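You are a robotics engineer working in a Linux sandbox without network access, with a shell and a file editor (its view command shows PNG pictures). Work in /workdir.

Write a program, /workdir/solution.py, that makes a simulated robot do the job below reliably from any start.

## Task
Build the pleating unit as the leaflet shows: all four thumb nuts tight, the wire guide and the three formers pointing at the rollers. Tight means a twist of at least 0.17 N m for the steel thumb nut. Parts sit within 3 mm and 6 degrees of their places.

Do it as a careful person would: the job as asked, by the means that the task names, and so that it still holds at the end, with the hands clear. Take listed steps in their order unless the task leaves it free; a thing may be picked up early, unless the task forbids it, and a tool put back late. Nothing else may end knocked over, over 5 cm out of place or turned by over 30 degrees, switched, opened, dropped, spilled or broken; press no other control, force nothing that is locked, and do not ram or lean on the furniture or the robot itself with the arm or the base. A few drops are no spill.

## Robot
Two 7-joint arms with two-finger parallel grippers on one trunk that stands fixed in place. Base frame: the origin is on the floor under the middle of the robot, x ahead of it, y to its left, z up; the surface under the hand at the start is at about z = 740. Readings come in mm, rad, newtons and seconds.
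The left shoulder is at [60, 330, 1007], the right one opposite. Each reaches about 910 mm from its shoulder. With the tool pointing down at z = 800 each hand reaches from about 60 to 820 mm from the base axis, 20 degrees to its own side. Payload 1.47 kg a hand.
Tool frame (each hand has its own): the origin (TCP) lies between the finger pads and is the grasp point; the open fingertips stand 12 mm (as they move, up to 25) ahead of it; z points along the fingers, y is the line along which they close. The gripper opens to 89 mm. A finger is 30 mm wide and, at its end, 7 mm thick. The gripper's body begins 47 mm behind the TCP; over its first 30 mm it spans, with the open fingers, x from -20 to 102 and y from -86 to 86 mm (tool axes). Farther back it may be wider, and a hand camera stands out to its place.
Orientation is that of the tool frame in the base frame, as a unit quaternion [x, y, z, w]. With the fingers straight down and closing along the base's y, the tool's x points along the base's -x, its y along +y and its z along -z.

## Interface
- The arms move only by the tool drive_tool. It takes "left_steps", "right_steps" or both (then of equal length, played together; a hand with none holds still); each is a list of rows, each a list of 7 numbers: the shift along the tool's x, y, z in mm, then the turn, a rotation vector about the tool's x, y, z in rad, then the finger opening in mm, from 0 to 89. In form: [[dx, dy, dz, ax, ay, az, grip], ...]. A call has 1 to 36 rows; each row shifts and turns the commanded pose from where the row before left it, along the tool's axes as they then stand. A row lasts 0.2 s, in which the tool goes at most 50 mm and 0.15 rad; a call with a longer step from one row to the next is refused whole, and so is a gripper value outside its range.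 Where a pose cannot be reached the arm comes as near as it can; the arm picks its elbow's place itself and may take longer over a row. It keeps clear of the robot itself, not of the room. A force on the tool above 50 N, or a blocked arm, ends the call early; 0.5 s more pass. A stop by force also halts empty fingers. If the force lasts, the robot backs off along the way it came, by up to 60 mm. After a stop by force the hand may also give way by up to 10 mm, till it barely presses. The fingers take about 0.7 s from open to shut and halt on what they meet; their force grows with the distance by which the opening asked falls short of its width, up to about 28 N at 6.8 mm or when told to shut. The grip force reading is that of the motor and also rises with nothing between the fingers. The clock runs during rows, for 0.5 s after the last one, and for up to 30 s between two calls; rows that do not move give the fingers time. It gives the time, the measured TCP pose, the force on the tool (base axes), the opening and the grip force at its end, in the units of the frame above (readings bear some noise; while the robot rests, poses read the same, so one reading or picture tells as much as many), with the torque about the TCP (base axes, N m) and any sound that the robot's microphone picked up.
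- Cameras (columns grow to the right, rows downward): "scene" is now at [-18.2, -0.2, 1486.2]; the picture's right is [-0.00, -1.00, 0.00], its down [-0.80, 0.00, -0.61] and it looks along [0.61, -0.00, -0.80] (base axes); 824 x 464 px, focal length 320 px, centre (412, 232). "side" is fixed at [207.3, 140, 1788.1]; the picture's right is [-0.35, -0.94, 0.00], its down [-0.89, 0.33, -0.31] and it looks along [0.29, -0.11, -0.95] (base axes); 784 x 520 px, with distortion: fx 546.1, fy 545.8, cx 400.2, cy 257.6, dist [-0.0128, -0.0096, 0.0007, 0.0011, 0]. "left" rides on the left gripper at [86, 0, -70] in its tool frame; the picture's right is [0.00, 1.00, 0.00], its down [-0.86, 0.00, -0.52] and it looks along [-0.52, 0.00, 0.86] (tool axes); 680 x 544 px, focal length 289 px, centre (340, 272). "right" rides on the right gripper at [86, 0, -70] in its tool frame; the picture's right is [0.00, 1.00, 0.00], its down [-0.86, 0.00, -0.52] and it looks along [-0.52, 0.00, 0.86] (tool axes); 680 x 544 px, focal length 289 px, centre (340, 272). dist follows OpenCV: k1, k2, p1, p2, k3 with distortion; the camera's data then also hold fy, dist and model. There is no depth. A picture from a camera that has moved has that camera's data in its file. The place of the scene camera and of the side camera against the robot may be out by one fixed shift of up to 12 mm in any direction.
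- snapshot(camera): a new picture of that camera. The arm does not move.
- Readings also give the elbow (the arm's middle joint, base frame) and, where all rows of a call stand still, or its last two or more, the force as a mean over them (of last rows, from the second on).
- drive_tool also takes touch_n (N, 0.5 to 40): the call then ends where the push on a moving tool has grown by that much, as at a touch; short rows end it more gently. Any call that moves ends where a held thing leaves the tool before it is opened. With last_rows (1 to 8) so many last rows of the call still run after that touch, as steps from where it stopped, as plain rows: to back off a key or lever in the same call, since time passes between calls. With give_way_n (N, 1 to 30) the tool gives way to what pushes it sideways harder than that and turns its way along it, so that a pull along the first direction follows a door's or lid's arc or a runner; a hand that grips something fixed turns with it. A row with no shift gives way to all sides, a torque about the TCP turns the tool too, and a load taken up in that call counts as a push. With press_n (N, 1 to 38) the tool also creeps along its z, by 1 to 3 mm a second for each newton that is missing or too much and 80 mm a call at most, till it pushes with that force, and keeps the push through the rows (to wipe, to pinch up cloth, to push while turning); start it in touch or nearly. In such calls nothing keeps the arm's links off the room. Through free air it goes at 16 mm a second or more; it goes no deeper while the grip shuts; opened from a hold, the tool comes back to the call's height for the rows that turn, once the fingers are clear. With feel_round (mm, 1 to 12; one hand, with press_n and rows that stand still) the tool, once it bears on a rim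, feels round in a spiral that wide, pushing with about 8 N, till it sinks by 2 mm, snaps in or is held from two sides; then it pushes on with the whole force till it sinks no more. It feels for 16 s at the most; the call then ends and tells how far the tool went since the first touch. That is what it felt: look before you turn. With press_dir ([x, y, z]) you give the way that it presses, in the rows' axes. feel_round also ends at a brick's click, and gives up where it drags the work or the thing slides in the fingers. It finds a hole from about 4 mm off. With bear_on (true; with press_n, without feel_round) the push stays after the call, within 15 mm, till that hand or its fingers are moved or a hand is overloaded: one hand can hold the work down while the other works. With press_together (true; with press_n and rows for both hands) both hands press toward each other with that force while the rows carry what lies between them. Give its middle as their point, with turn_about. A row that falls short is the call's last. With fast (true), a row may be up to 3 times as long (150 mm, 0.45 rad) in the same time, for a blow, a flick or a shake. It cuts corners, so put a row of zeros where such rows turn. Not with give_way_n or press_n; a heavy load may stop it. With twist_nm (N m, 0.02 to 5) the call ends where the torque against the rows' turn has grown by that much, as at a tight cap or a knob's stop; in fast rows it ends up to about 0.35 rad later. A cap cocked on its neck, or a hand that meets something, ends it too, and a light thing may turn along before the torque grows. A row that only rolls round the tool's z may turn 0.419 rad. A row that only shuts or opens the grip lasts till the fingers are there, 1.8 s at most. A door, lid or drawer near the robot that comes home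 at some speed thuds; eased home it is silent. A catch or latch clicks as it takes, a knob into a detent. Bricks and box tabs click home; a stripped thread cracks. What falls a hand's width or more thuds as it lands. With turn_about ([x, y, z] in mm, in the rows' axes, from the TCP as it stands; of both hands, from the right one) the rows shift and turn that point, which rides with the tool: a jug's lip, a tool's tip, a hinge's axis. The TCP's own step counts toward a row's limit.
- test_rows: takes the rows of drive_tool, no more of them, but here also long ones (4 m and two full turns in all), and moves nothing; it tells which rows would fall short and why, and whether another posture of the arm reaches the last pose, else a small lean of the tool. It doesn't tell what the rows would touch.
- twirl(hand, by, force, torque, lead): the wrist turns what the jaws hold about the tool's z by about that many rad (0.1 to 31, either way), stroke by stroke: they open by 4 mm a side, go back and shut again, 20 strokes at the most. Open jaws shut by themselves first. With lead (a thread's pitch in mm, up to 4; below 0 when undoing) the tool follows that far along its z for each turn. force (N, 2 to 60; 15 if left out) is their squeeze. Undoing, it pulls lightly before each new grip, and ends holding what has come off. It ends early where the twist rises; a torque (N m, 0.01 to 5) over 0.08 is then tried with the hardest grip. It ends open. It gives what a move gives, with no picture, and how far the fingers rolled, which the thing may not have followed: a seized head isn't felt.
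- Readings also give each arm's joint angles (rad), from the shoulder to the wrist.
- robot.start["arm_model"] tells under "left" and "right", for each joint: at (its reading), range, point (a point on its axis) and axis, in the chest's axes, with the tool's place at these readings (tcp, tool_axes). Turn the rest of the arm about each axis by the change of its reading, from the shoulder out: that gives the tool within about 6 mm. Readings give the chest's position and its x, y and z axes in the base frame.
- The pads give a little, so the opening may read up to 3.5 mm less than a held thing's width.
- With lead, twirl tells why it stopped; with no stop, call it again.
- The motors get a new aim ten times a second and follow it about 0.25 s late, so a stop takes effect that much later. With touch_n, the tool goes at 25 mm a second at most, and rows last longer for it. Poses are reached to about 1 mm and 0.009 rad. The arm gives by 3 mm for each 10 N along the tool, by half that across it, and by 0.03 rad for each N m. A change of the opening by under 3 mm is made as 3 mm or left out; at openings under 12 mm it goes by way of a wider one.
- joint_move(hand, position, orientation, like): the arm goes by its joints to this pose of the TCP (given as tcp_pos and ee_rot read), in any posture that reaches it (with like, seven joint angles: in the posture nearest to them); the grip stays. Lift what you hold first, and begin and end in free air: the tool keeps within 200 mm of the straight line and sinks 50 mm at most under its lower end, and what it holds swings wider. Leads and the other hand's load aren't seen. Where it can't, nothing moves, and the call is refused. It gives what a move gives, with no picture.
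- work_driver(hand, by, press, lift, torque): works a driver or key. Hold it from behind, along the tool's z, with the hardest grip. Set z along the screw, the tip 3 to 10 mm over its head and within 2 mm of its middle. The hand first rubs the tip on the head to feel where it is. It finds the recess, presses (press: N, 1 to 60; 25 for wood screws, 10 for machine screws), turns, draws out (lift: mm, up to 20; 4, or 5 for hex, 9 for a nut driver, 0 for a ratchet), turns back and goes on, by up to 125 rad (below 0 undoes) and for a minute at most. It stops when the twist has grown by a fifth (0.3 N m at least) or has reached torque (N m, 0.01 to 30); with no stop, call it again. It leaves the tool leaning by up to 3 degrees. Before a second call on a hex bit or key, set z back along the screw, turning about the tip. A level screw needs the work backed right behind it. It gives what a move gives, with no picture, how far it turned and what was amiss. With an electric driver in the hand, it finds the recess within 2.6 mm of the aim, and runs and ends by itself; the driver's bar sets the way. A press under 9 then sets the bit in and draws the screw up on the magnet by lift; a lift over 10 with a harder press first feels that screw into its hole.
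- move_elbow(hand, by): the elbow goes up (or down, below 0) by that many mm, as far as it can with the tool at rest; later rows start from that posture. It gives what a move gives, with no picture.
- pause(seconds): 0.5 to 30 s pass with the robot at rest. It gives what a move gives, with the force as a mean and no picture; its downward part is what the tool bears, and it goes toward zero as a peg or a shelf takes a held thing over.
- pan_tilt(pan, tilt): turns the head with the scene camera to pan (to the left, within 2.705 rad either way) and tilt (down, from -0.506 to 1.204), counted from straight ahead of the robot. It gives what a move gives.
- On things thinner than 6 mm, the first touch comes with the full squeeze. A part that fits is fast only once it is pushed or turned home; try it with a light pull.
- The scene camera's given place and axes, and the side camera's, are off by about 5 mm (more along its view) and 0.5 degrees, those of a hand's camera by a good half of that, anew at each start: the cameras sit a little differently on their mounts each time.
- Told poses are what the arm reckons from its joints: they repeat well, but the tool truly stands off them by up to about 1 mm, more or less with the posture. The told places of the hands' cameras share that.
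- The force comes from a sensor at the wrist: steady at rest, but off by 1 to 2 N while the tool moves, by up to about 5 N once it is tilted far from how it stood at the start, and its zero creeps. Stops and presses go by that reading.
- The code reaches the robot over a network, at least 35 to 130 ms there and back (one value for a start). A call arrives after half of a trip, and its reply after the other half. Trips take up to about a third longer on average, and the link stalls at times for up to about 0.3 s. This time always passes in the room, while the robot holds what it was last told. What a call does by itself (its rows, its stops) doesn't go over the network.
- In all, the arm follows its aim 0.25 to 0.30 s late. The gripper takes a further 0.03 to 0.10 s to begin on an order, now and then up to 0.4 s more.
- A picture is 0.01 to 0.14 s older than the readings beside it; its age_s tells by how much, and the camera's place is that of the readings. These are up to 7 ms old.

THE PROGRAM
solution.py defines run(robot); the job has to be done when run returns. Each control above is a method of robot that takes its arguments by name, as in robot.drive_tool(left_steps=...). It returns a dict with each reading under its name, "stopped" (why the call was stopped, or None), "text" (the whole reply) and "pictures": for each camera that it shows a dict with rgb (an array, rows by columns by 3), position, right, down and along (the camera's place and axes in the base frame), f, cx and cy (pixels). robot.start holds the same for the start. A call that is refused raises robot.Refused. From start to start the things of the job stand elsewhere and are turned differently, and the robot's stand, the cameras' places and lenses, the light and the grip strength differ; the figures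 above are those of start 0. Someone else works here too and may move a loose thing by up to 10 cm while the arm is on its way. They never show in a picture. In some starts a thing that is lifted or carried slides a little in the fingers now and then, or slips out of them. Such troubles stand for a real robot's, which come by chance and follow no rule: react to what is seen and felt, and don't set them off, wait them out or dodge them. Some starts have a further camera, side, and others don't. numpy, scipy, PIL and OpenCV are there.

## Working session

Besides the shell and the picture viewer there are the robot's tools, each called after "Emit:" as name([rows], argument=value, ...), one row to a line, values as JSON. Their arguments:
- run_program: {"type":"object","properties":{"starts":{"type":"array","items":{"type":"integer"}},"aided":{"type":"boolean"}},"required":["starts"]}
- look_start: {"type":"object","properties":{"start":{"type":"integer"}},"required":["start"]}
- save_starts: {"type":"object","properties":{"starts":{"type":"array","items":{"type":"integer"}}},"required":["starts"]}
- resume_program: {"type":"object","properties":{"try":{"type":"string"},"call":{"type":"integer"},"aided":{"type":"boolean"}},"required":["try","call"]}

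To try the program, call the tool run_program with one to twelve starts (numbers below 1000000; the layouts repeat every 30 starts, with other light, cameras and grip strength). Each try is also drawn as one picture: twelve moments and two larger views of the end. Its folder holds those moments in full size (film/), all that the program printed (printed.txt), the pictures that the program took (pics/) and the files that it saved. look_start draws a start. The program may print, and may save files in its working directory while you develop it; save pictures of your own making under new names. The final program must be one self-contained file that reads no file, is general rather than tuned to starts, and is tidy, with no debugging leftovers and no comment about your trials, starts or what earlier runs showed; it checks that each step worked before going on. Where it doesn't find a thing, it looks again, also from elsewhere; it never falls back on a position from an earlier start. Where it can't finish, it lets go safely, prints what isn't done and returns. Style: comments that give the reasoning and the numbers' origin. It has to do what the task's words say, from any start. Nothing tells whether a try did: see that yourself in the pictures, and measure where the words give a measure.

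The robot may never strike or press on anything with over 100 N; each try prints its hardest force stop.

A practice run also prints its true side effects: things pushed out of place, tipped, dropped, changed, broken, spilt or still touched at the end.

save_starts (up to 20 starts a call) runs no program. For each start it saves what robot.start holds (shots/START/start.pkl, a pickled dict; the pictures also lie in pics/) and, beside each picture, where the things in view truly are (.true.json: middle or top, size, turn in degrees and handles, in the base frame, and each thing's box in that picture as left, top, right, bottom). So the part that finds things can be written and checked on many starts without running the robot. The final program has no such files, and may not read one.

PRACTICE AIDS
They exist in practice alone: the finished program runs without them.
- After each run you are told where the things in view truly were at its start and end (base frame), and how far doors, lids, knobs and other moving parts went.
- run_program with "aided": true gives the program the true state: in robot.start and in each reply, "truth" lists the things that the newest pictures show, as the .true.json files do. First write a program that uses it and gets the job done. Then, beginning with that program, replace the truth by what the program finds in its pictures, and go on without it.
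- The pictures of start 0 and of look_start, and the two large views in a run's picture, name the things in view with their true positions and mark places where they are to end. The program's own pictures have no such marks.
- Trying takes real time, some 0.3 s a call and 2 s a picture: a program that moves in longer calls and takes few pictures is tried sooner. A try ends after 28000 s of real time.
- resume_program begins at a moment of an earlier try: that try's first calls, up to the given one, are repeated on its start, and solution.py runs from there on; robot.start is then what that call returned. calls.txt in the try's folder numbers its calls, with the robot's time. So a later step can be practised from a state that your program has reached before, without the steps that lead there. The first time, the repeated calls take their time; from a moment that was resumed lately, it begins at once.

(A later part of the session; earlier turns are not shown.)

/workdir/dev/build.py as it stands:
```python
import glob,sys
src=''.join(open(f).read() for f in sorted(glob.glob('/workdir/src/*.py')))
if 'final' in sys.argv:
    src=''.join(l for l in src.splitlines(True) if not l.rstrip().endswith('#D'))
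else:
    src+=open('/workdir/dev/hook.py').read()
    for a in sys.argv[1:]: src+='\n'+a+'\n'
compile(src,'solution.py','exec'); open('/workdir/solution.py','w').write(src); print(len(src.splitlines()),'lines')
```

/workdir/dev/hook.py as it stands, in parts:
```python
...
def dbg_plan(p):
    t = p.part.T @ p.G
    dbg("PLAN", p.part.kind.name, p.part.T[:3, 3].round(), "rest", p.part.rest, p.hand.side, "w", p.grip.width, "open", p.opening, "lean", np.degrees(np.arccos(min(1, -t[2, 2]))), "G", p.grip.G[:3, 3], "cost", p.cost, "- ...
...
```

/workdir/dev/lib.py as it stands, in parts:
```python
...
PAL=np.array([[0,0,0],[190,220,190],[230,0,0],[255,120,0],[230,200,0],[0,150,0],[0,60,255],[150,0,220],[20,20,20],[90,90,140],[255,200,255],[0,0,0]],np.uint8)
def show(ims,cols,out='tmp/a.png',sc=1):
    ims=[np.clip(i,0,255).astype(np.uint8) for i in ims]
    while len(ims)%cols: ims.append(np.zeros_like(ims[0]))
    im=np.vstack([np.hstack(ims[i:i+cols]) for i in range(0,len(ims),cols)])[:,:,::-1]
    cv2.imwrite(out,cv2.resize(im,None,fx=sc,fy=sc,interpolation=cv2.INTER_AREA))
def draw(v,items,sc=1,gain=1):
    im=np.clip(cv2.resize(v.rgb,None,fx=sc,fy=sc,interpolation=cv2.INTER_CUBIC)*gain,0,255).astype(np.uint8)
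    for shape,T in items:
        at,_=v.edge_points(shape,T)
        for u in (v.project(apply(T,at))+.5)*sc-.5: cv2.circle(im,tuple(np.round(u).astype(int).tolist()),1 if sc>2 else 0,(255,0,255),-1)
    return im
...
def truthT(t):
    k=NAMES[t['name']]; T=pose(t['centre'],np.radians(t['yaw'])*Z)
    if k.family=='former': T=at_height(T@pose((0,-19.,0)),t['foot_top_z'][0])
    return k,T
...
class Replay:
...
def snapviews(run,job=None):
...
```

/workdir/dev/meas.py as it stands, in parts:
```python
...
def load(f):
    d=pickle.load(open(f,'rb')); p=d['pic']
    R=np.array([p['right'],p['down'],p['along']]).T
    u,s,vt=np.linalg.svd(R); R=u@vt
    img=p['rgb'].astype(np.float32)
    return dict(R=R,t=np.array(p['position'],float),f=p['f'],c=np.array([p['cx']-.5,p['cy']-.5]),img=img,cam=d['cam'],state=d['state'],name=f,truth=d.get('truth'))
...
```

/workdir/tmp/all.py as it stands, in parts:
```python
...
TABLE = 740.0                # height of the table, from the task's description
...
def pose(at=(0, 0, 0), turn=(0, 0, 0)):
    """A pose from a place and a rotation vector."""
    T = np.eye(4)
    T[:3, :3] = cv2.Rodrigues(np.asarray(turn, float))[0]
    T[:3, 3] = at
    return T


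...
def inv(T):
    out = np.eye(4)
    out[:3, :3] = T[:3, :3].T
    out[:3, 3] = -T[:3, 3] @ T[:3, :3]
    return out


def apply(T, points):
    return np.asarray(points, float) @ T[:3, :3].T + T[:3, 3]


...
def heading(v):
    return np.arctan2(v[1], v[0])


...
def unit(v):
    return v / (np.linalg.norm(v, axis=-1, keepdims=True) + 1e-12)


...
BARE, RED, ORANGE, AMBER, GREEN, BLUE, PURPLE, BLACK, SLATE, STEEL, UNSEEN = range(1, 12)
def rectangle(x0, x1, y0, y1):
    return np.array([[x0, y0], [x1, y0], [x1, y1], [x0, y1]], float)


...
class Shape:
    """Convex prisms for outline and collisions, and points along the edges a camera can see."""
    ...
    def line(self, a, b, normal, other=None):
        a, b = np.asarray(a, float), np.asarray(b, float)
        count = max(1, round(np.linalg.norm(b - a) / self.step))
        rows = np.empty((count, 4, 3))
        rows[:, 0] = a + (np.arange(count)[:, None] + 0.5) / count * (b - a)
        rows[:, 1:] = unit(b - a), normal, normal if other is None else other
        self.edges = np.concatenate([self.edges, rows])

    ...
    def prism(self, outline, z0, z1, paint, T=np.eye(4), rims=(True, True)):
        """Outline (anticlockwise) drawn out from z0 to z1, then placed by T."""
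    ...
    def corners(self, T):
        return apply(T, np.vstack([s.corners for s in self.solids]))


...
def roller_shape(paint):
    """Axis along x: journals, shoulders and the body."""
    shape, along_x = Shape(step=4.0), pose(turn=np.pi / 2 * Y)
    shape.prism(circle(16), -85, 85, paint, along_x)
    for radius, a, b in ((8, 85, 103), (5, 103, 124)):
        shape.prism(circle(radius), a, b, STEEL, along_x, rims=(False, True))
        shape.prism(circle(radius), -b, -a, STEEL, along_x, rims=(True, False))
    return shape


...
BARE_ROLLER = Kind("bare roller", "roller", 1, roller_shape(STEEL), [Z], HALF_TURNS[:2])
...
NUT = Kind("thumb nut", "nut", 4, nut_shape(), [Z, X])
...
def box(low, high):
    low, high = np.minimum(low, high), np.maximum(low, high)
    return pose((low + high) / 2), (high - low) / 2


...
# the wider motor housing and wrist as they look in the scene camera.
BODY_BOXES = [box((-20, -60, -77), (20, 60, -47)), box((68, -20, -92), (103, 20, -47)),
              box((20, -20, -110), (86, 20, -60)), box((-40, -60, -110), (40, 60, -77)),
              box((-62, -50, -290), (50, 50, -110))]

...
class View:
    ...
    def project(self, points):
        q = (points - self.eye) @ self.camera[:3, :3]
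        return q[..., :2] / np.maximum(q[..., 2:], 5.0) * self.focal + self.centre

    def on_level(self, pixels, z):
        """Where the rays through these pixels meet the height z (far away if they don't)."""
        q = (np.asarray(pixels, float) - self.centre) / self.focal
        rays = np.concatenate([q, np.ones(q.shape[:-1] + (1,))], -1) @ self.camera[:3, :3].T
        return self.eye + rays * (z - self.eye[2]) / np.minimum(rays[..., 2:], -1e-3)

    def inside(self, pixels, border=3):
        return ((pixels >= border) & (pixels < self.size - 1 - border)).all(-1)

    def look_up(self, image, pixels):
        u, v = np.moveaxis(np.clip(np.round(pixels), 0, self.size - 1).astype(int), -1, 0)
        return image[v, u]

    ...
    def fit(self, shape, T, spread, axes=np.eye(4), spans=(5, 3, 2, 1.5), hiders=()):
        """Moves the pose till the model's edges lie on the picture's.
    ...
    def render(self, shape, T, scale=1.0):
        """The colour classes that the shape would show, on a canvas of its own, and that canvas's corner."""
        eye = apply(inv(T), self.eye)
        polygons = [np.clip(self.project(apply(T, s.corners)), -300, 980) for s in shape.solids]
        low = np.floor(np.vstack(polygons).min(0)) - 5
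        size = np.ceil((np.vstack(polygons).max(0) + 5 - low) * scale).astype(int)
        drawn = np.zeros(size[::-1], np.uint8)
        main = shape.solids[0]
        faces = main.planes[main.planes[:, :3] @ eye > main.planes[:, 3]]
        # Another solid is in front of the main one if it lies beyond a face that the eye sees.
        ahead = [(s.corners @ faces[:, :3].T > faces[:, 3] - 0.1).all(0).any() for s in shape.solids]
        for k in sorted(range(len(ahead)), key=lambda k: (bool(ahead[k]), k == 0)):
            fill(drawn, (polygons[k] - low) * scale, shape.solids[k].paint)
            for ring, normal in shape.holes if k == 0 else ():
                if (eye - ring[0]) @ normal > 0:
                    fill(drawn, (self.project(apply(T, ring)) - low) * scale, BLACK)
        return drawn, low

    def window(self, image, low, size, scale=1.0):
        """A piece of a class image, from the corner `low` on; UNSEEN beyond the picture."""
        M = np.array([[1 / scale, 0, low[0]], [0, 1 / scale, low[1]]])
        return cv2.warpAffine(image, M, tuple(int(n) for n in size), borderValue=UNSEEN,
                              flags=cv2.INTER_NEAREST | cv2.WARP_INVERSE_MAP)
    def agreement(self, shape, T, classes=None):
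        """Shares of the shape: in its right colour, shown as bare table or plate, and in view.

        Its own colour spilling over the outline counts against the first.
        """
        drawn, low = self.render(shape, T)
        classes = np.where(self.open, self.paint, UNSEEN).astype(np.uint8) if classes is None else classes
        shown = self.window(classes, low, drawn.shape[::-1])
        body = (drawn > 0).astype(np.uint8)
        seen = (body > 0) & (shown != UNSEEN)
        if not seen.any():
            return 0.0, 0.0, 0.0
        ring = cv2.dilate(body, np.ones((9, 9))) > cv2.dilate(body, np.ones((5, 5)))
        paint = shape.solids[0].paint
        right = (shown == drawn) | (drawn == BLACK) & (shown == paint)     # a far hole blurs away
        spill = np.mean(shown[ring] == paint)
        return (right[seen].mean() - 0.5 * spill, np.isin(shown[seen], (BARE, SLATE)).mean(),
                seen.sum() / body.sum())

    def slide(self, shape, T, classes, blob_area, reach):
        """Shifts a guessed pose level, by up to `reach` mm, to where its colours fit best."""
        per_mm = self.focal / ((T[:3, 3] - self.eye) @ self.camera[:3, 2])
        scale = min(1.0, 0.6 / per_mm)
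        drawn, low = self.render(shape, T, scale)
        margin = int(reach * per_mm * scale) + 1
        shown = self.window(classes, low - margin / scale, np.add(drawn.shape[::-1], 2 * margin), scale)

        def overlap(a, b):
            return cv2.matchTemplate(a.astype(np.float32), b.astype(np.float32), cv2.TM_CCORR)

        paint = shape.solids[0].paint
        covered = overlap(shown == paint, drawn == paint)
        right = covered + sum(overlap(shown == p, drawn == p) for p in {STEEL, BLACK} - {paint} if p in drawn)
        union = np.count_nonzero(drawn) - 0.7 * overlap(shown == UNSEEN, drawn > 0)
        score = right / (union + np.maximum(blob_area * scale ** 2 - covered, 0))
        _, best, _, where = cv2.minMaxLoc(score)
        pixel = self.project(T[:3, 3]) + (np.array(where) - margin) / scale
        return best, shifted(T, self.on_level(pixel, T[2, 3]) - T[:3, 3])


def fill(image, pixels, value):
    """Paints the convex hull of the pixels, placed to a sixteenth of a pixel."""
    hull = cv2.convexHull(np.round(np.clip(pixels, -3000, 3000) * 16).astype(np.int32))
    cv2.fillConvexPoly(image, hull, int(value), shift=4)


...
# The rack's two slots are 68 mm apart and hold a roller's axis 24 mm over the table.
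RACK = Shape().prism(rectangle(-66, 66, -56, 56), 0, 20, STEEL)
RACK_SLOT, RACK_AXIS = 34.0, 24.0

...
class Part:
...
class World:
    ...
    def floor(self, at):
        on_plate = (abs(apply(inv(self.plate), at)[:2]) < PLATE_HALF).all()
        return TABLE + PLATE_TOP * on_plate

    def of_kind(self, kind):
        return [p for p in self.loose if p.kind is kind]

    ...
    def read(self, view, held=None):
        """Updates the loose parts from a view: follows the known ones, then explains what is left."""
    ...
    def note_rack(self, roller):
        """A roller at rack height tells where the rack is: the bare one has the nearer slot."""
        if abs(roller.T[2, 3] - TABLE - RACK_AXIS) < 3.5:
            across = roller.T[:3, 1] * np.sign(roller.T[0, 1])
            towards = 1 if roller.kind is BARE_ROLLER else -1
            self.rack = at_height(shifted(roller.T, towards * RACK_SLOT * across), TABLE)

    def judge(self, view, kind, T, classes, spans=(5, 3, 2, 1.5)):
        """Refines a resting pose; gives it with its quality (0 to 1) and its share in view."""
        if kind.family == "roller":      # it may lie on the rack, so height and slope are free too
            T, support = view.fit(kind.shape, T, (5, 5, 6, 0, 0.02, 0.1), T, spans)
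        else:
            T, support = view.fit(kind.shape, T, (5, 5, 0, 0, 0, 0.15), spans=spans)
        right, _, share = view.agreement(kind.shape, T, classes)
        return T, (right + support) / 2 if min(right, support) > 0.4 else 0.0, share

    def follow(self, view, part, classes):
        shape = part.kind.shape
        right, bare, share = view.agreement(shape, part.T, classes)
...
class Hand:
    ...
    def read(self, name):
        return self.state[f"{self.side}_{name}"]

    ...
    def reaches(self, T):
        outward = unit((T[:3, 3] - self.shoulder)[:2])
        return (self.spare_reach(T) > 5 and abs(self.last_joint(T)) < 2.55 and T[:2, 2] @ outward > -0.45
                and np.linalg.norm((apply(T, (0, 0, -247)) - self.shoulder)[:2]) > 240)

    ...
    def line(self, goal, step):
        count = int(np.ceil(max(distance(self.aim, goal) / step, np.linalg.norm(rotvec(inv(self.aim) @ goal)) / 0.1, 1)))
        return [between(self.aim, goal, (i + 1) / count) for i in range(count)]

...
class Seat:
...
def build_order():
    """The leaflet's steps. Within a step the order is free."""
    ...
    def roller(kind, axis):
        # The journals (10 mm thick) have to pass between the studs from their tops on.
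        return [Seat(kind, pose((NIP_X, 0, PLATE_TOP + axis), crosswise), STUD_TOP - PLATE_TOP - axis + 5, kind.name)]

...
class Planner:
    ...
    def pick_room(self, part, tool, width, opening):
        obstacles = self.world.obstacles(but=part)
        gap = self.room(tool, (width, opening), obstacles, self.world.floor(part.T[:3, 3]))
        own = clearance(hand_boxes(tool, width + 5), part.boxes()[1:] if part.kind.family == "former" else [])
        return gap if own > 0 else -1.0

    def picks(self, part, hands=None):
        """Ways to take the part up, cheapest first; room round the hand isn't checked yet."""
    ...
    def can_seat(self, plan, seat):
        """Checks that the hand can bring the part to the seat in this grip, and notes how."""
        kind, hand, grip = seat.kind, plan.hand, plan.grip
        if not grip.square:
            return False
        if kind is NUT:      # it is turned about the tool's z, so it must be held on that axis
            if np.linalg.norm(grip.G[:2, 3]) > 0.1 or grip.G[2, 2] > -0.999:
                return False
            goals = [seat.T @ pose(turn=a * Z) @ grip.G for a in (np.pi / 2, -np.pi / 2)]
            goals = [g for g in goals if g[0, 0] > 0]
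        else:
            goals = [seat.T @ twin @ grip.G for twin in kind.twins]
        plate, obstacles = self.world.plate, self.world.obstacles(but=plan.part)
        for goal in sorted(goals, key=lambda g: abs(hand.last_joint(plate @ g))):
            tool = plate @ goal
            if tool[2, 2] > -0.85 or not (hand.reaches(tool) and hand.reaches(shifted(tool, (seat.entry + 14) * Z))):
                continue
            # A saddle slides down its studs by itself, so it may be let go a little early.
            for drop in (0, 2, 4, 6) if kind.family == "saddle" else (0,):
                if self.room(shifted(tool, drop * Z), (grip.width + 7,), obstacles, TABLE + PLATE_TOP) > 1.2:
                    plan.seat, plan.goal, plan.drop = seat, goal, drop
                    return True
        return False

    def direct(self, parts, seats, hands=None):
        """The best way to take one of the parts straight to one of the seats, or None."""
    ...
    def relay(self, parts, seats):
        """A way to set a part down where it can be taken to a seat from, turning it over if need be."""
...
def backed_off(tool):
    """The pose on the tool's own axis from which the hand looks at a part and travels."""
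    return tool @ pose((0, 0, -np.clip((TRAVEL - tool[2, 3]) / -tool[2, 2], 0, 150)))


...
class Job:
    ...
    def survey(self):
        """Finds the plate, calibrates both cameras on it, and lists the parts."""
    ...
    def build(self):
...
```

```bash
cd /workdir; cat > tmp/r2.py <<'E'
exec(open('dev/lib.py').read())
R=Replay('009_start3'); job=Job(R)
try: job.build()
except (Done,Trouble) as e: print(e)
W=job.world
for p in W.loose: print(p.kind.name,p.T[:3,3],round(p.quality,2),p.rest)
print(W.rack)
p=W.of_kind(BARE_ROLLER)[0]
pl=job.planner.picks(p); print(len(pl))
seat=build_order()[1][0]
for q in pl[:10]:
    t=p.T@q.G
    print(q.hand.side,q.cost,t[:3,3],t[:3,2],q.hand.reaches(t),q.hand.reaches(backed_off(t)),[job.planner.pick_room(p,t,32,o) for o in (50,43,39)],job.planner.can_seat(q,seat))
for k,t in R.truth.items():
    if 'roller' in k[0]: print(t)
vs=snapviews('009_start3',job); print(list(vs))
ims=[]
for n in list(vs):
    v=vs[n]()
    if v.inside(v.project(p.T[:3,3]),30): ims.append(draw(v,[(q.kind.shape,q.T) for q in W.loose if q.kind.family=='roller']+[(RACK,W.rack)]))
show(ims[:6],3)
E
python tmp/r2.py 2>&1 | tail -40
```

```text
[19 t=39] calibrated right [2.09 0.64 1.79] [ 5.47 -2.56  0.56] [601.43 150.51] 0.82 0.13
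[28 t=60] calibrated left [-0.76  0.63 -2.23] [ 7.17  0.22 -4.01] [602.36 149.63] -0.67 0.16
[28 t=60] plate [601.9  150.07] leaflet [766.9   55.08] rack None n 15
[28 t=60] PLAN gold saddle [ 629. -292.  751.] rest 0 right w 16.0 open 34.0 lean 0.0 G [ 0.   0.  18.1] cost 0.01 -> right gold saddle drop 0
[34 t=90] gripped gold saddle 16.0 16.0 [-0.6   0.04 -0.2 ] [-0.1, 0.1, -0.1]
[37 t=94] measure [ 0.57 -0.2 ] -1.31 0.83 hold [0.45 0.17 0.14] [-0.01  3.78  0.45] 0.96
[40 t=100] settled [ 0.06  0.04 91.86] [-0.01 -3.78  4.04]
[41 t=102] entered 0.0 -6.34 [-0.1, 0.2, -1.8]
[42 t=106] down 7.26 12.26 [-1.1, -0.3, 0.0]
[43 t=108] home 15.26 12.27 [-0.1, 0.0, 0.0]
[45 t=111] PLAN gold saddle [594. 380. 751.] rest 0 left w 16.0 open 34.0 lean 0.0 G [ 0.   0.  18.1] cost 0.16 -> left gold saddle drop 0
[51 t=128] gripped gold saddle 16.0 16.0 [-0.01 -0.34  0.2 ] [0.1, -0.5, 0.1]
[54 t=134] measure [0.36 0.23] 1.86 0.83 hold [ 0.35 -0.05  0.07] [-0.03  5.89  0.  ] 0.92
[55 t=135] settled [ 0.05 -0.29 91.63] [-2.01 -5.89  2.81]
[56 t=138] entered 0.0 -6.27 [0.1, -0.1, -1.6]
[57 t=142] down 6.83 11.83 [-1.6, 0.1, 0.1]
[58 t=144] home 14.83 11.83 [-1.8, 0.1, 1.3]
end
red roller [749.18 476.72 758.78] 0.92 0
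blue saddle [439.9  233.09 748.  ] 0.88 0
black saddle [492.78 444.51 756.  ] 0.86 0
blue saddle [431.64 -76.91 748.  ] 0.84 0
black saddle [367.76  28.71 756.  ] 0.83 0
thumb nut [522.15 -48.06 747.  ] 0.65 0
orange wire guide [ 678.41 -170.97  740.  ] 0.84 0
yellow former [ 628.68 -102.31  740.  ] 0.88 0
green former [ 567.3 -164.8  740. ] 0.86 0
purple former [676.64 -95.85 740.  ] 0.83 0
thumb nut [603.76 -42.8  747.  ] 0.67 0
thumb nut [733.03 408.12 752.  ] 0.65 1
thumb nut [695.3 374.6 752. ] 0.64 1
None
Traceback (most recent call last):
  File "/workdir/tmp/r2.py", line 8, in <module>
    p=W.of_kind(BARE_ROLLER)[0]
      ~~~~~~~~~~~~~~~~~~~~~~^^^
IndexError: list index out of range
```

```bash
cd /workdir; cat > tmp/r2.py <<'E'
exec(open('dev/lib.py').read())
_LOG=open('/dev/null','w')
R=Replay('009_start3'); job=Job(R)
try: job.build()
except (Done,Trouble) as e: print(e)
W=job.world
tr={}
for k,t in R.truth.items():
    if 'roller' in k[0] or 'nut' in k[0]: print(t); tr[k[0]]=t
pickle.dump(([ (h.side,h.mount,h.tint,h.plate) for h in job.hands],tr),open('tmp/j9.pkl','wb'))
vs=snapviews('009_start3',job); print(list(vs))
ims=[]
items=[(truthT(t)[0].shape,truthT(t)[1]) for n,t in tr.items() if 'roller' in n]
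for n in list(vs):
    v=vs[n]()
    c=v.project(items[0][1][:3,3])
    if v.inside(c,30):
        im=draw(v,items,3); c=(c*3).astype(int); x0=np.clip(c[0]-400,0,2040-800); y0=np.clip(c[1]-300,0,1632-600); ims.append(im[y0:y0+600,x0:x0+800]); print(n)
show(ims[:4],2)
E
python tmp/r2.py 2>&1 | tail -40
```

```text
end
{'name': 'bare metal roller', 'centre': [680.0, 457.0, 764.0], 'size': [248.0, 32.0, 32.0], 'yaw': -78.0, 'tilt': 0, 'foot_top_z': [748.0, 780.0]}
{'name': 'red rubber roller', 'centre': [746.0, 471.0, 764.0], 'size': [248.0, 32.0, 32.0], 'yaw': -78.0, 'tilt': 0, 'foot_top_z': [748.0, 780.0]}
{'name': 'steel thumb nut', 'centre': [487.0, 32.0, 747.0], 'size': [24.0, 24.0, 14.0], 'yaw': 21.0, 'tilt': 0, 'foot_top_z': [740.0, 754.0]}
{'name': 'steel thumb nut', 'centre': [604.0, -43.0, 747.0], 'size': [24.0, 24.0, 14.0], 'yaw': -54.0, 'tilt': 0, 'foot_top_z': [740.0, 754.0]}
{'name': 'steel thumb nut', 'centre': [523.0, -49.0, 747.0], 'size': [24.0, 24.0, 14.0], 'yaw': 162.0, 'tilt': 0, 'foot_top_z': [740.0, 754.0]}
{'name': 'steel thumb nut', 'centre': [497.0, -211.0, 747.0], 'size': [24.0, 24.0, 14.0], 'yaw': -179.0, 'tilt': 0, 'foot_top_z': [740.0, 754.0]}
[4, 6, 9, 11, 13, 15, 17, 19, 22, 24, 26, 28, 31, 37, 48, 54]
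4
6
19
22
48
54
```

View /workdir/tmp/a.png

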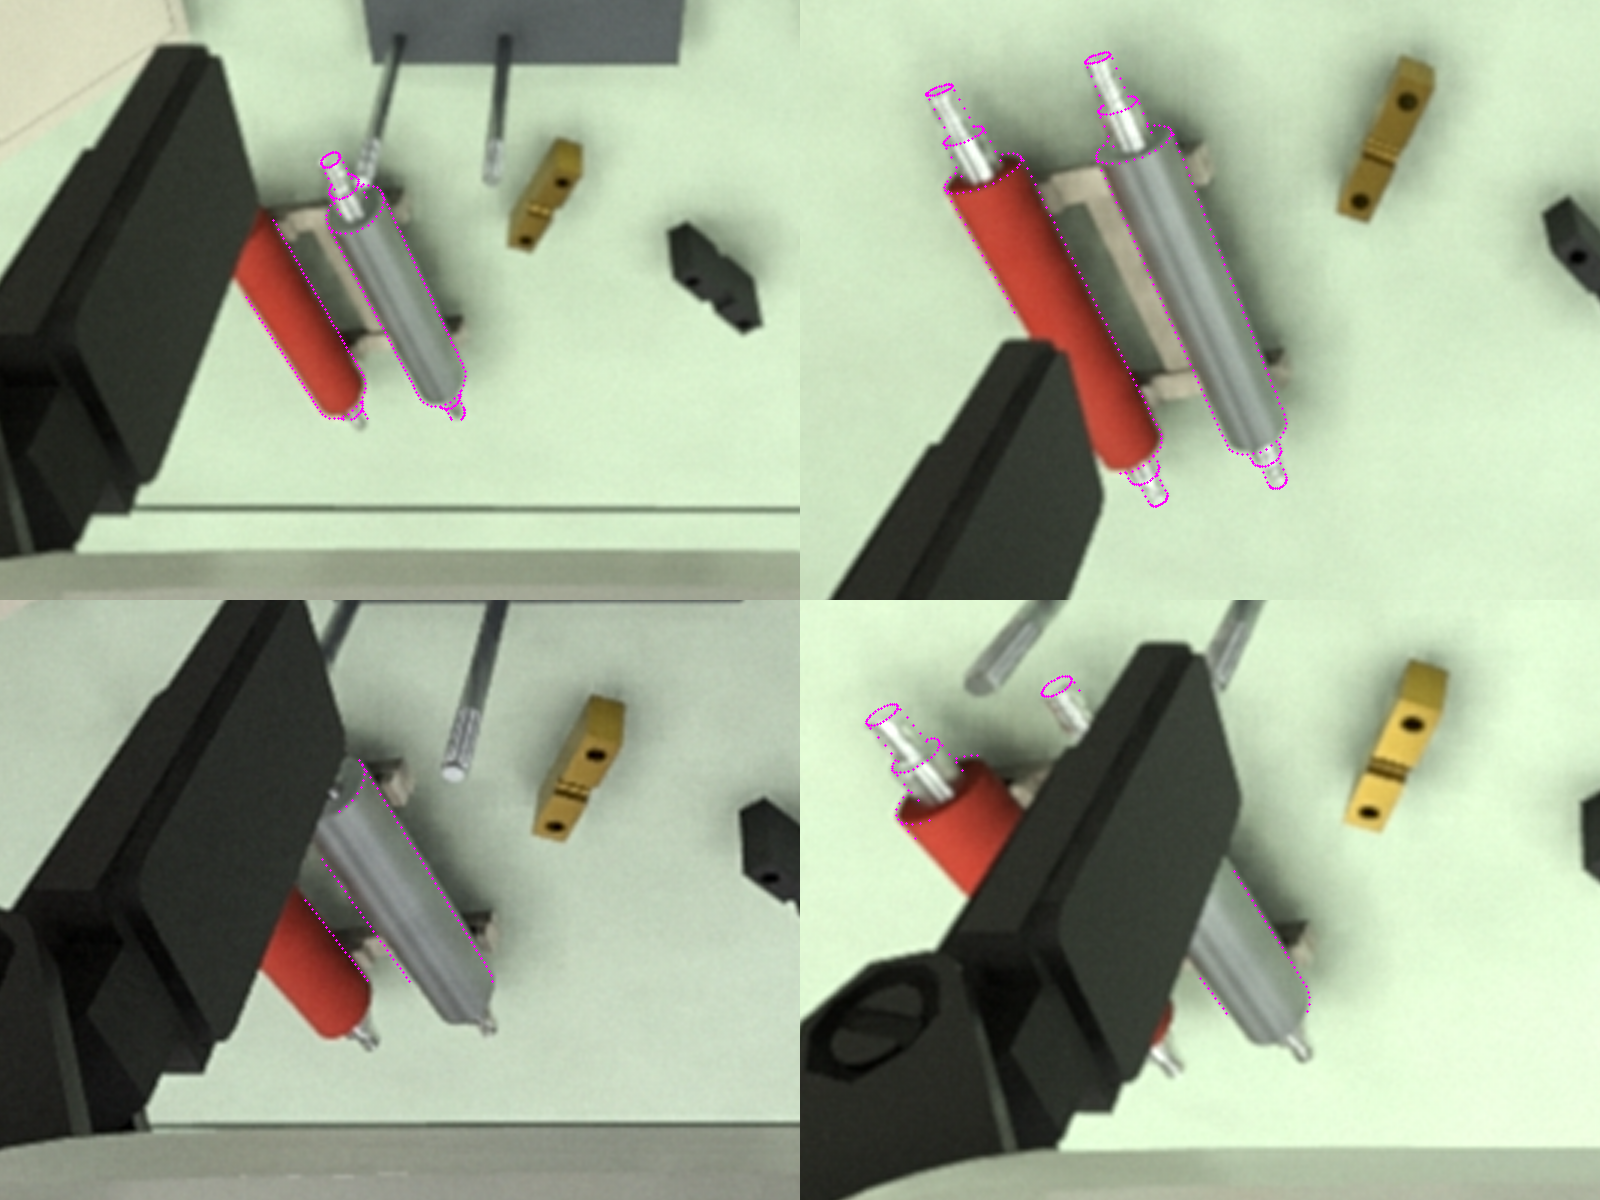

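```bash
cd /workdir; cat > tmp/r3.py <<'E'
exec(open('dev/lib.py').read())
H,tr=pickle.load(open('tmp/j9.pkl','rb'))
class O: pass
job=O(); job.hands=[]
for s,m,t,p in H:
    h=O(); h.side,h.mount,h.tint,h.plate=s,m,t,p; job.hands.append(h)
vs=snapviews('009_start3',job)
ims=[]
for n in (6,48):
  v=vs[n]()
  for name in ('bare metal roller','red rubber roller'):
    k,T=truthT(tr[name])
    # rectify on the plane through the axis that faces the camera
    e=apply(inv(T),v.eye); a=unit(np.cross(X,e*(0,1,1)))
    xs,ys=np.meshgrid(np.arange(-135,135,1/6),np.arange(-24,24,1/6))
    P=apply(T,xs[...,None]*X+ys[...,None]*a); q=v.project(P).astype(np.float32)
    im=cv2.remap(v.rgb,q[...,0],q[...,1],cv2.INTER_CUBIC); im=np.clip(im,0,255).astype(np.uint8)
    for x in (-124,-103,-85,85,103,124): cv2.line(im,(int((x+135)*6),0),(int((x+135)*6),30),(255,0,255))
    for y in (-16,-8,-5,5,8,16):
        for x in (-130,-94,0,94,128): cv2.line(im,(int((x+135)*6)-8,int((y+24)*6)),(int((x+135)*6)+8,int((y+24)*6)),(255,0,255))
    ims.append(im); print(n,name,e)
show(ims,1)
E
python tmp/r3.py 2>&1 | tail -40
```

```text
6 bare metal roller [ 226.56 -149.99  317.83]
6 red rubber roller [ 226.53 -217.45  317.83]
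48 bare metal roller [-13.03 -51.55 208.39]
48 red rubber roller [ -13.05 -119.01  208.39]
```

View /workdir/tmp/a.png

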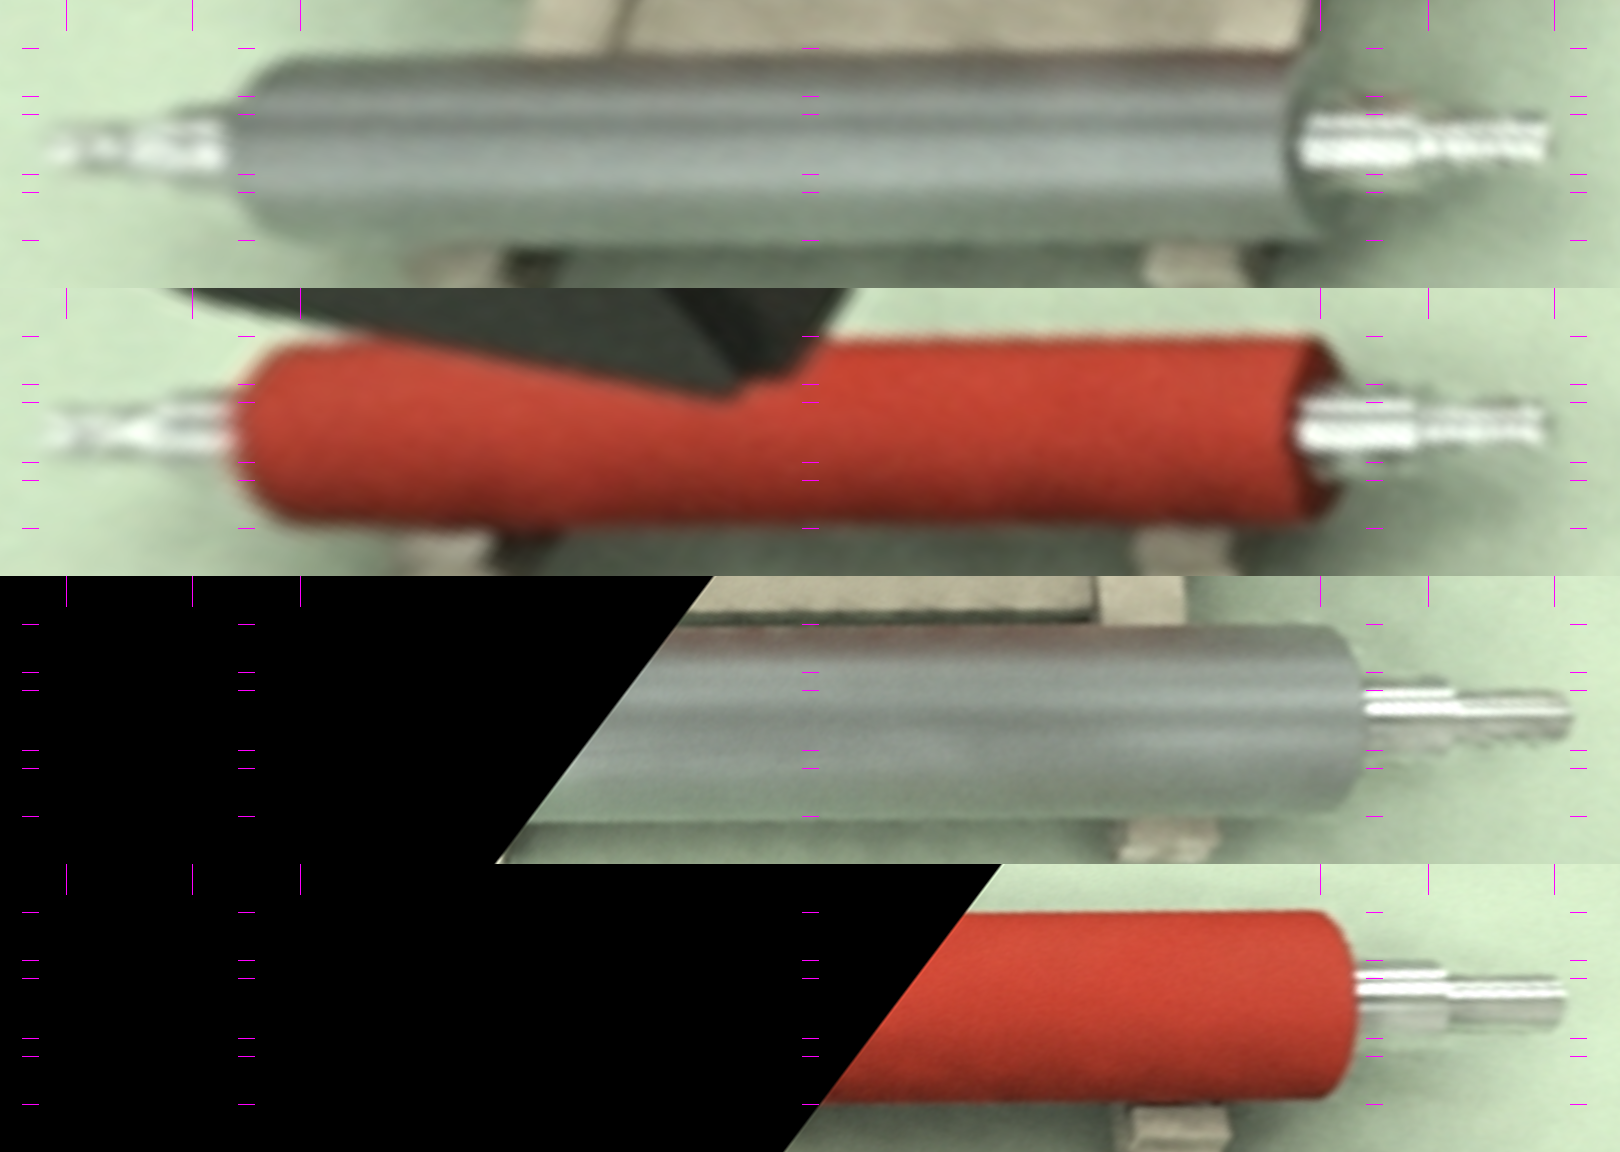

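```bash
cd /workdir; cat > tmp/r4.py <<'E'
exec(open('dev/lib.py').read())
H,tr=pickle.load(open('tmp/j9.pkl','rb'))
class O: pass
job=O(); job.hands=[]
for s,m,t,p in H:
    h=O(); h.side,h.mount,h.tint,h.plate=s,m,t,p; job.hands.append(h)
vs=snapviews('009_start3',job)
ims=[]
for n in vs:
  v=vs[n]()
  for at in ((487,32),(604,-43),(523,-49),(497,-211)):
    T=pose((*at,747)); c=v.project(T[:3,3])
    if v.inside(c,25) and v.look_up(v.open,c) and len(ims)<48:
        d=(T[:3,3]-v.eye)@v.camera[:3,2]; r=int(24*v.focal/d)
        M=np.array([[r/90,0,c[0]-r],[0,r/90,c[1]-r]])
        a=cv2.warpAffine(v.rgb,M,(180,180),flags=cv2.INTER_CUBIC|cv2.WARP_INVERSE_MAP); a=np.clip(a,0,255).astype(np.uint8)
        b=PAL[cv2.warpAffine(v.paint,M,(180,180),flags=cv2.INTER_NEAREST|cv2.WARP_INVERSE_MAP)]
        T2,s=v.fit(NUT.shape,T,(5,5,0,0,0,.1)); ag=v.agreement(NUT.shape,T2)
        cv2.putText(b,f'{n} d{d:.0f} s{s:.2f} r{ag[0]:.2f}',(2,14),0,.45,(0,0,0)); cv2.putText(b,f'{(T2[:2,3]-at).round(1)}',(2,174),0,.45,(0,0,0))
        ims+=[a,b]
show(ims,8)
E
python tmp/r4.py 2>&1 | tail -40
```

```text
(no output)
```

View /workdir/tmp/a.png

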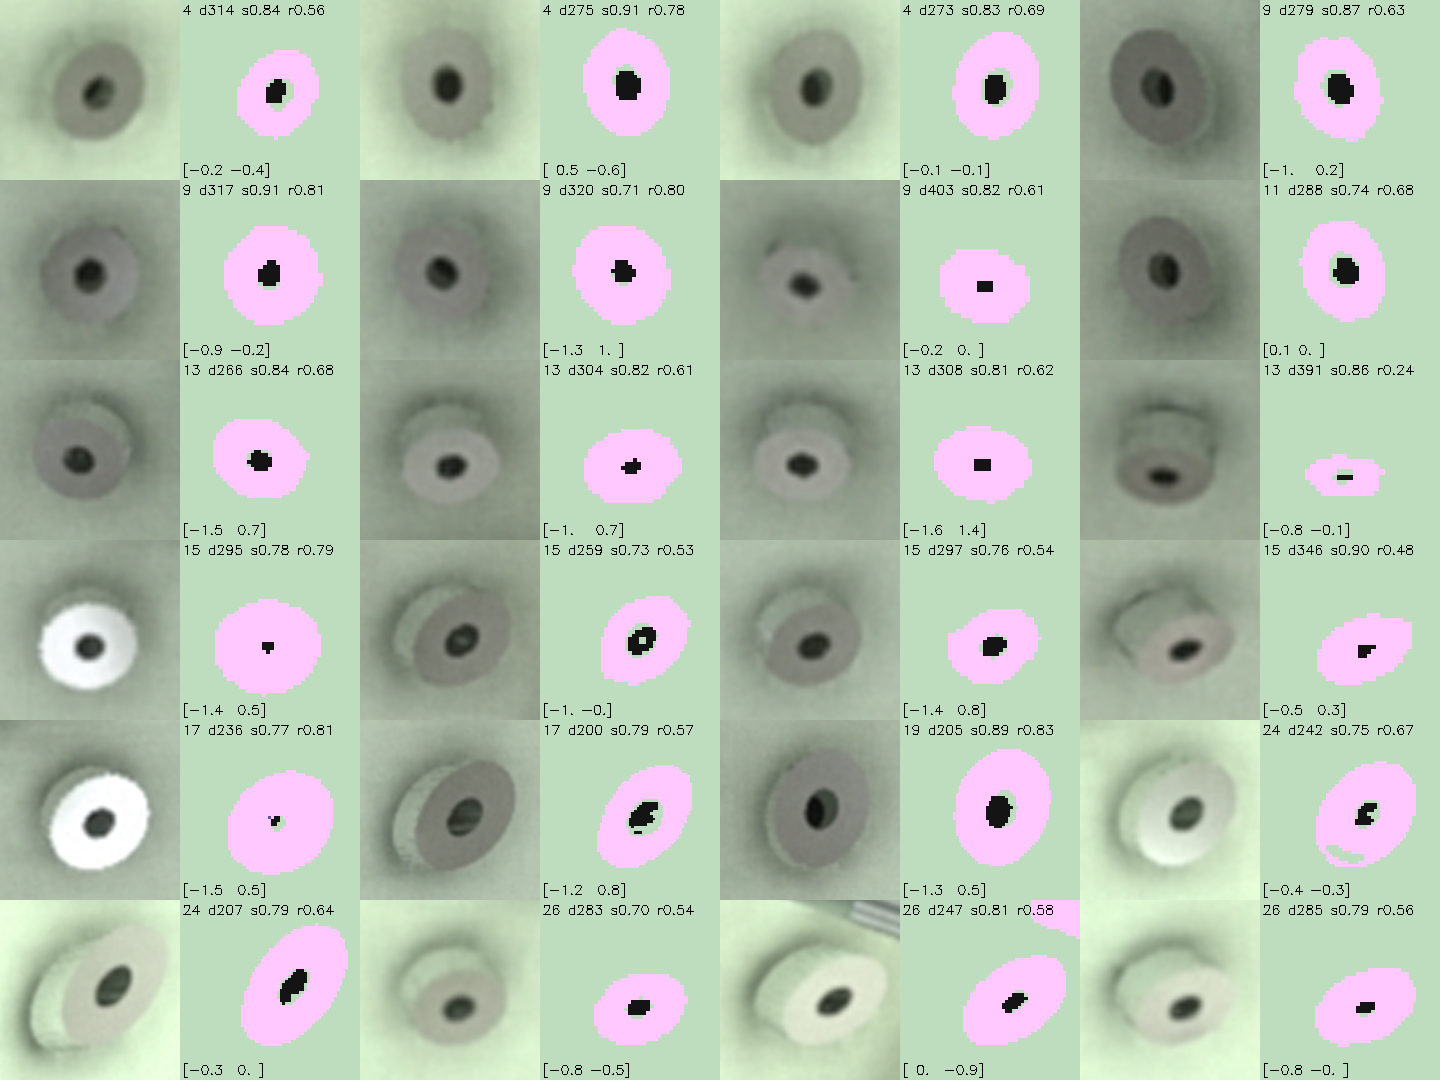

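```bash
cd /workdir; python - <<'E'
import re
def sub(f,a,b,n=1):
    s=open(f).read(); assert a in s,(f,a); open(f,'w').write(s.replace(a,b,n))
open('dev/ed.py','w').write('''def sub(f,a,b):
    import glob
    f=glob.glob('/workdir/src/'+f+'*')[0]
    s=open(f).read(); assert s.count(a)==1,(f,s.count(a),a); open(f,'w').write(s.replace(a,b))
''')
exec(open('dev/ed.py').read())
sub('b_','((8, 85, 103), (5, 103, 124))','((7, 85, 103), (5, 103, 124))')
sub('b_','''BODY_BOXES = [box((-20, -60, -77), (20, 60, -47)), box((68, -20, -92), (103, 20, -47)),
              box((20, -20, -110), (86, 20, -60)), box((-40, -60, -110), (40, 60, -77)),
              box((-62, -50, -290), (50, 50, -110))]''','''BODY_BOXES = [box((-20, -60, -77), (20, 60, -47)), box((20, -20, -110), (103, 20, -47)),
              box((-40, -60, -110), (40, 60, -77)), box((-62, -50, -290), (50, 50, -110))]''')
sub('c_','''            fill(drawn, (polygons[k] - low) * scale, shape.solids[k].paint)
''','''            fill(drawn, (polygons[k] - low) * scale, shape.solids[k].paint)
            if k == 0 and main.paint == STEEL:
                # Steel that mirrors the table looks like the table, so only faces that mirror upward count.
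                sight = unit(main.corners.mean(0) - eye)
                upward = (sight - 2 * (faces[:, :3] @ sight)[:, None] * faces[:, :3]) @ T[2, :3] > 0.1
                lit = (abs(main.corners @ faces[upward, :3].T - faces[upward, 3]) < 1e-6).any(1)
                fill(drawn, (polygons[0] - low) * scale, UNSEEN)
                if lit.any():
                    fill(drawn, (polygons[0][lit] - low) * scale, STEEL)
''')
sub('c_','''        seen = (body > 0) & (shown != UNSEEN)
''','''        judged = (drawn > 0) & (drawn != UNSEEN)
        seen = judged & (shown != UNSEEN)
''')
sub('c_','seen.sum() / body.sum())','seen.sum() / judged.sum())')
sub('c_','''        union = np.count_nonzero(drawn) - 0.7 * overlap(shown == UNSEEN, drawn > 0)
''','''        judged = (drawn > 0) & (drawn != UNSEEN)
        union = judged.sum() - 0.7 * overlap(shown == UNSEEN, judged) + 1
''')
sub('d_','''RACK = Shape().prism(rectangle(-66, 66, -56, 56), 0, 20, STEEL)
''','''RACK = (Shape().prism(rectangle(-72, 72, -10, 10), 0, 8, STEEL)
        .prism(rectangle(52, 72, -58, 58), 0, 20, STEEL).prism(rectangle(-72, -52, -58, 58), 0, 20, STEEL))
''')
sub('d_','''            T, support = view.fit(kind.shape, T, (5, 5, 6, 0, 0.02, 0.1), T, spans)
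''','''            T, support = view.fit(kind.shape, T, (5, 5, 6, 0, 0.02, 0.1), T, spans)
            # Blur thins it, so it seems 1 % too far off. Near a height it can rest at, take that.
            height = T[2, 3] + 0.01 * (view.eye[2] - T[2, 3])
            level = min((self.floor(T[:3, 3]) + 16, TABLE + RACK_AXIS), key=lambda z: abs(z - height))
            if abs(level - height) < 5 and abs(T[2, 0]) < 0.04:
                T = pose(view.on_level(view.project(T[:3, 3]), level), heading(T[:3, 0]) * Z)
                T, support = view.fit(kind.shape, T, (5, 5, 0, 0, 0, 0.1), spans=(3, 2, 1.5))
''')
sub('d_','if abs(roller.T[2, 3] - TABLE - RACK_AXIS) < 3.5:','if abs(roller.T[2, 3] - TABLE - RACK_AXIS) < 0.1:')
sub('f_','for drop in (0, 2, 4, 6) if','for drop in range(0, 13, 2) if')
E
cat > tmp/r2.py <<'E'
exec(open('dev/lib.py').read())
R=Replay('009_start3',28); job=Job(R)
try: job.survey()
except (Done,Trouble) as e: print(e)
W=job.world
for p in W.loose: print(p.kind.name,p.T[:3,3],round(p.quality,2),p.rest)
print(W.rack[:3,3])
for seats in build_order():
    t0=time.time(); k=seats[0].kind; p=job.planner.direct(W.of_kind(k),seats) or job.planner.relay(W.of_kind(k),seats)
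    dbg_plan(p) if p else print('none',k.name); print(round(time.time()-t0,1))
    for s in seats: W.fitted.append(Part(k,W.plate@s.T))
E
python tmp/r2.py 2>&1 | tail -40; cat tmp/t4.py
```

```text
[19 t=39] calibrated right [2.09 0.64 1.79] [ 5.47 -2.56  0.56] [601.43 150.51] 0.82 0.13
[28 t=60] calibrated left [-0.76  0.63 -2.23] [ 7.17  0.22 -4.01] [602.36 149.63] -0.67 0.16
[28 t=60] plate [601.9  150.07] leaflet [766.9   55.08] rack [713.02 464.3 ] n 15
red roller [746.32 469.57 764.  ] 0.92 0
gold saddle [593.59 379.79 751.  ] 0.92 0
blue saddle [439.9  233.09 748.  ] 0.88 0
black saddle [491.76 445.66 756.  ] 0.87 0
bare roller [678.62 455.59 764.  ] 0.96 0
blue saddle [431.3  -76.99 748.  ] 0.93 0
black saddle [367.65  27.79 756.  ] 0.9 0
thumb nut [604.05 -43.86 747.  ] 0.88 0
thumb nut [521.76 -48.22 747.  ] 0.79 0
thumb nut [485.56  32.36 747.  ] 0.89 0
gold saddle [ 628.53 -291.97  751.  ] 0.86 0
orange wire guide [ 678.3  -171.14  740.  ] 0.83 0
yellow former [ 628.05 -102.96  740.  ] 0.85 0
green former [ 567.44 -167.79  740.  ] 0.79 0
purple former [675.77 -96.27 740.  ] 0.84 0
[713.02 464.3  740.  ]
[28 t=60] PLAN gold saddle [ 629. -292.  751.] rest 0 right w 16.0 open 34.0 lean 0.0 G [ 0.   0.  23.1] cost 0.86 -> right gold saddle drop 8
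0.3
[28 t=60] PLAN bare roller [679. 456. 764.] rest 0 left w 32.0 open 50.0 lean 0.0 G [ 0.   0.  13.7] cost 0.6 -> bare roller drop 0
0.0
[28 t=60] PLAN black saddle [368.  28. 756.] rest 0 left w 16.0 open 34.0 lean 0.0 G [ 0.   0.  23.1] cost 0.0 -> left black saddle drop 0
0.2
[28 t=60] PLAN red roller [746. 470. 764.] rest 0 left w 32.0 open 50.0 lean 0.0 G [ 0.   0.  13.7] cost 0.61 -> red roller drop 0
0.0
[28 t=60] PLAN blue saddle [431. -77. 748.] rest 0 left w 16.0 open 34.0 lean 0.0 G [ 0.   0.  20.1] cost 0.71 -> left blue saddle drop 6
0.4
[28 t=60] PLAN thumb nut [486.  32. 747.] rest 0 right w 24.0 open 42.0 lean 0.0 G [ 0.   0.  21.1] cost 0.37 -> near right thumb nut drop 0
3.5
[28 t=60] PLAN purple former [676. -96. 740.] rest 0 right w 24.0 open 42.0 lean 0.0 G [ 0.   0.  35.1] cost 0.1 -> purple former drop 0
0.1
[28 t=60] PLAN green former [ 567. -168.  740.] rest 0 right w 24.0 open 42.0 lean 0.0 G [ 0.   0.  38.1] cost 0.01 -> green former drop 0
0.1
[28 t=60] PLAN yellow former [ 628. -103.  740.] rest 0 right w 24.0 open 42.0 lean 0.0 G [ 0.   0.  41.1] cost 0.08 -> yellow former drop 0
0.1
[28 t=60] PLAN orange wire guide [ 678. -171.  740.] rest 0 right w 24.0 open 42.0 lean 7.5 G [ 0.   -3.47 44.48] cost 0.42 -> orange wire guide drop 0
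0.1
exec(open('dev/lib.py').read())
for s in map(int,sys.argv[1:]):
    t=time.time();V=[loadv(f'runs/007_start{s}/{n}.pkl') for n in('l0','r0','l1','r1','l2','r2')]
    P=find_plate(V); t1=time.time(); Lf=find_leaflet([V[1],V[4]],P); W=World(P,Lf); t2=time.time()
    truth={}
    for v in V:
        W.read(v)
        for x in v.truth: truth[x['name'],tuple(x['centre'])]=x
    print(s,P[:2,3],round(rotvec(P)[2],3),Lf[:2,3],f'{t1-t:.1f} {t2-t1:.1f} {time.time()-t2:.1f}',compare(W,truth.values()))
```

```bash
cd /workdir; python dev/build.py
```

```text
1567 lines
```

Emit:
run_program(starts=[3], aided=true)

```text
start 3: the program ran to its end; ended at 920 s after 207 calls; force stops 0; side effects: none; picture: runs/010_start3/film.png
truly, at the start (base frame, mm): gold saddle middle [594.0, 379.0, 751.0], turned -23.0 degrees; gold saddle middle [629.0, -291.0, 751.0], turned 98.0 degrees; bare metal roller middle [680.0, 457.0, 764.0], turned -78.0 degrees; black saddle middle [493.0, 445.0, 756.0], turned -140.0 degrees; black saddle middle [369.0, 27.0, 756.0], turned 47.0 degrees; red rubber roller middle [746.0, 471.0, 764.0], turned -78.0 degrees; blue saddle middle [441.0, 233.0, 748.0], turned -5.0 degrees; blue saddle middle [432.0, -77.0, 748.0], turned -114.0 degrees; orange wire guide middle [698.0, -171.0, 761.0], turned -88.0 degrees; yellow pleat former middle [610.0, -100.0, 758.0], turned 80.0 degrees; green pleat former middle [586.0, -161.0, 756.0], turned -75.0 degrees; purple pleat former middle [695.0, -102.0, 755.0], turned -107.0 degrees; steel thumb nut middle [487.0, 32.0, 747.0], turned 21.0 degrees; steel thumb nut middle [604.0, -43.0, 747.0], turned -54.0 degrees; steel thumb nut middle [523.0, -49.0, 747.0], turned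 162.0 degrees; steel thumb nut middle [497.0, -211.0, 747.0], turned -179.0 degrees
truly, at the end (base frame, mm): gold saddle middle [638.0, 262.0, 765.0], turned -90.0 degrees; gold saddle middle [638.0, 38.0, 765.0], turned 89.0 degrees; bare metal roller middle [638.0, 151.0, 775.0], turned -90.0 degrees; black saddle middle [638.0, 37.0, 792.0], turned -90.0 degrees; black saddle middle [639.0, 262.0, 792.0], turned 90.0 degrees; red rubber roller middle [638.0, 151.0, 808.0], turned -90.0 degrees; blue saddle middle [638.0, 38.0, 816.0], turned -90.0 degrees; blue saddle middle [639.0, 262.0, 816.0], turned -89.0 degrees; orange wire guide middle [698.0, -171.0, 761.0], turned -88.0 degrees; yellow pleat former middle [610.0, -100.0, 758.0], turned 80.0 degrees; green pleat former middle [586.0, -161.0, 756.0], turned -75.0 degrees; purple pleat former middle [695.0, -102.0, 755.0], turned -107.0 degrees; steel thumb nut middle [612.0, 262.0, 831.0], turned -89.0 degrees; steel thumb nut middle [557.0, -78.0, 747.0], turned -54.0 degrees; steel thumb nut middle [664.0, 38.0, 831.0], turned 122.0 degrees; steel thumb nut middle [612.0, 38.0, 831.0], turned 159.0 degrees
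EXC  ~~~~~~~~~^^^^^^^
  File "solution.py", line 1499, in work
    if self.pick(plan):
       ~~~~~~~~~^^^^^^
  File "solution.py", line 1407, in pick
    raise Trouble(f"the fingers did not close properly on the {part.kind.name}")
<run_path>.Trouble: the fingers did not close properly on the thumb nut
```

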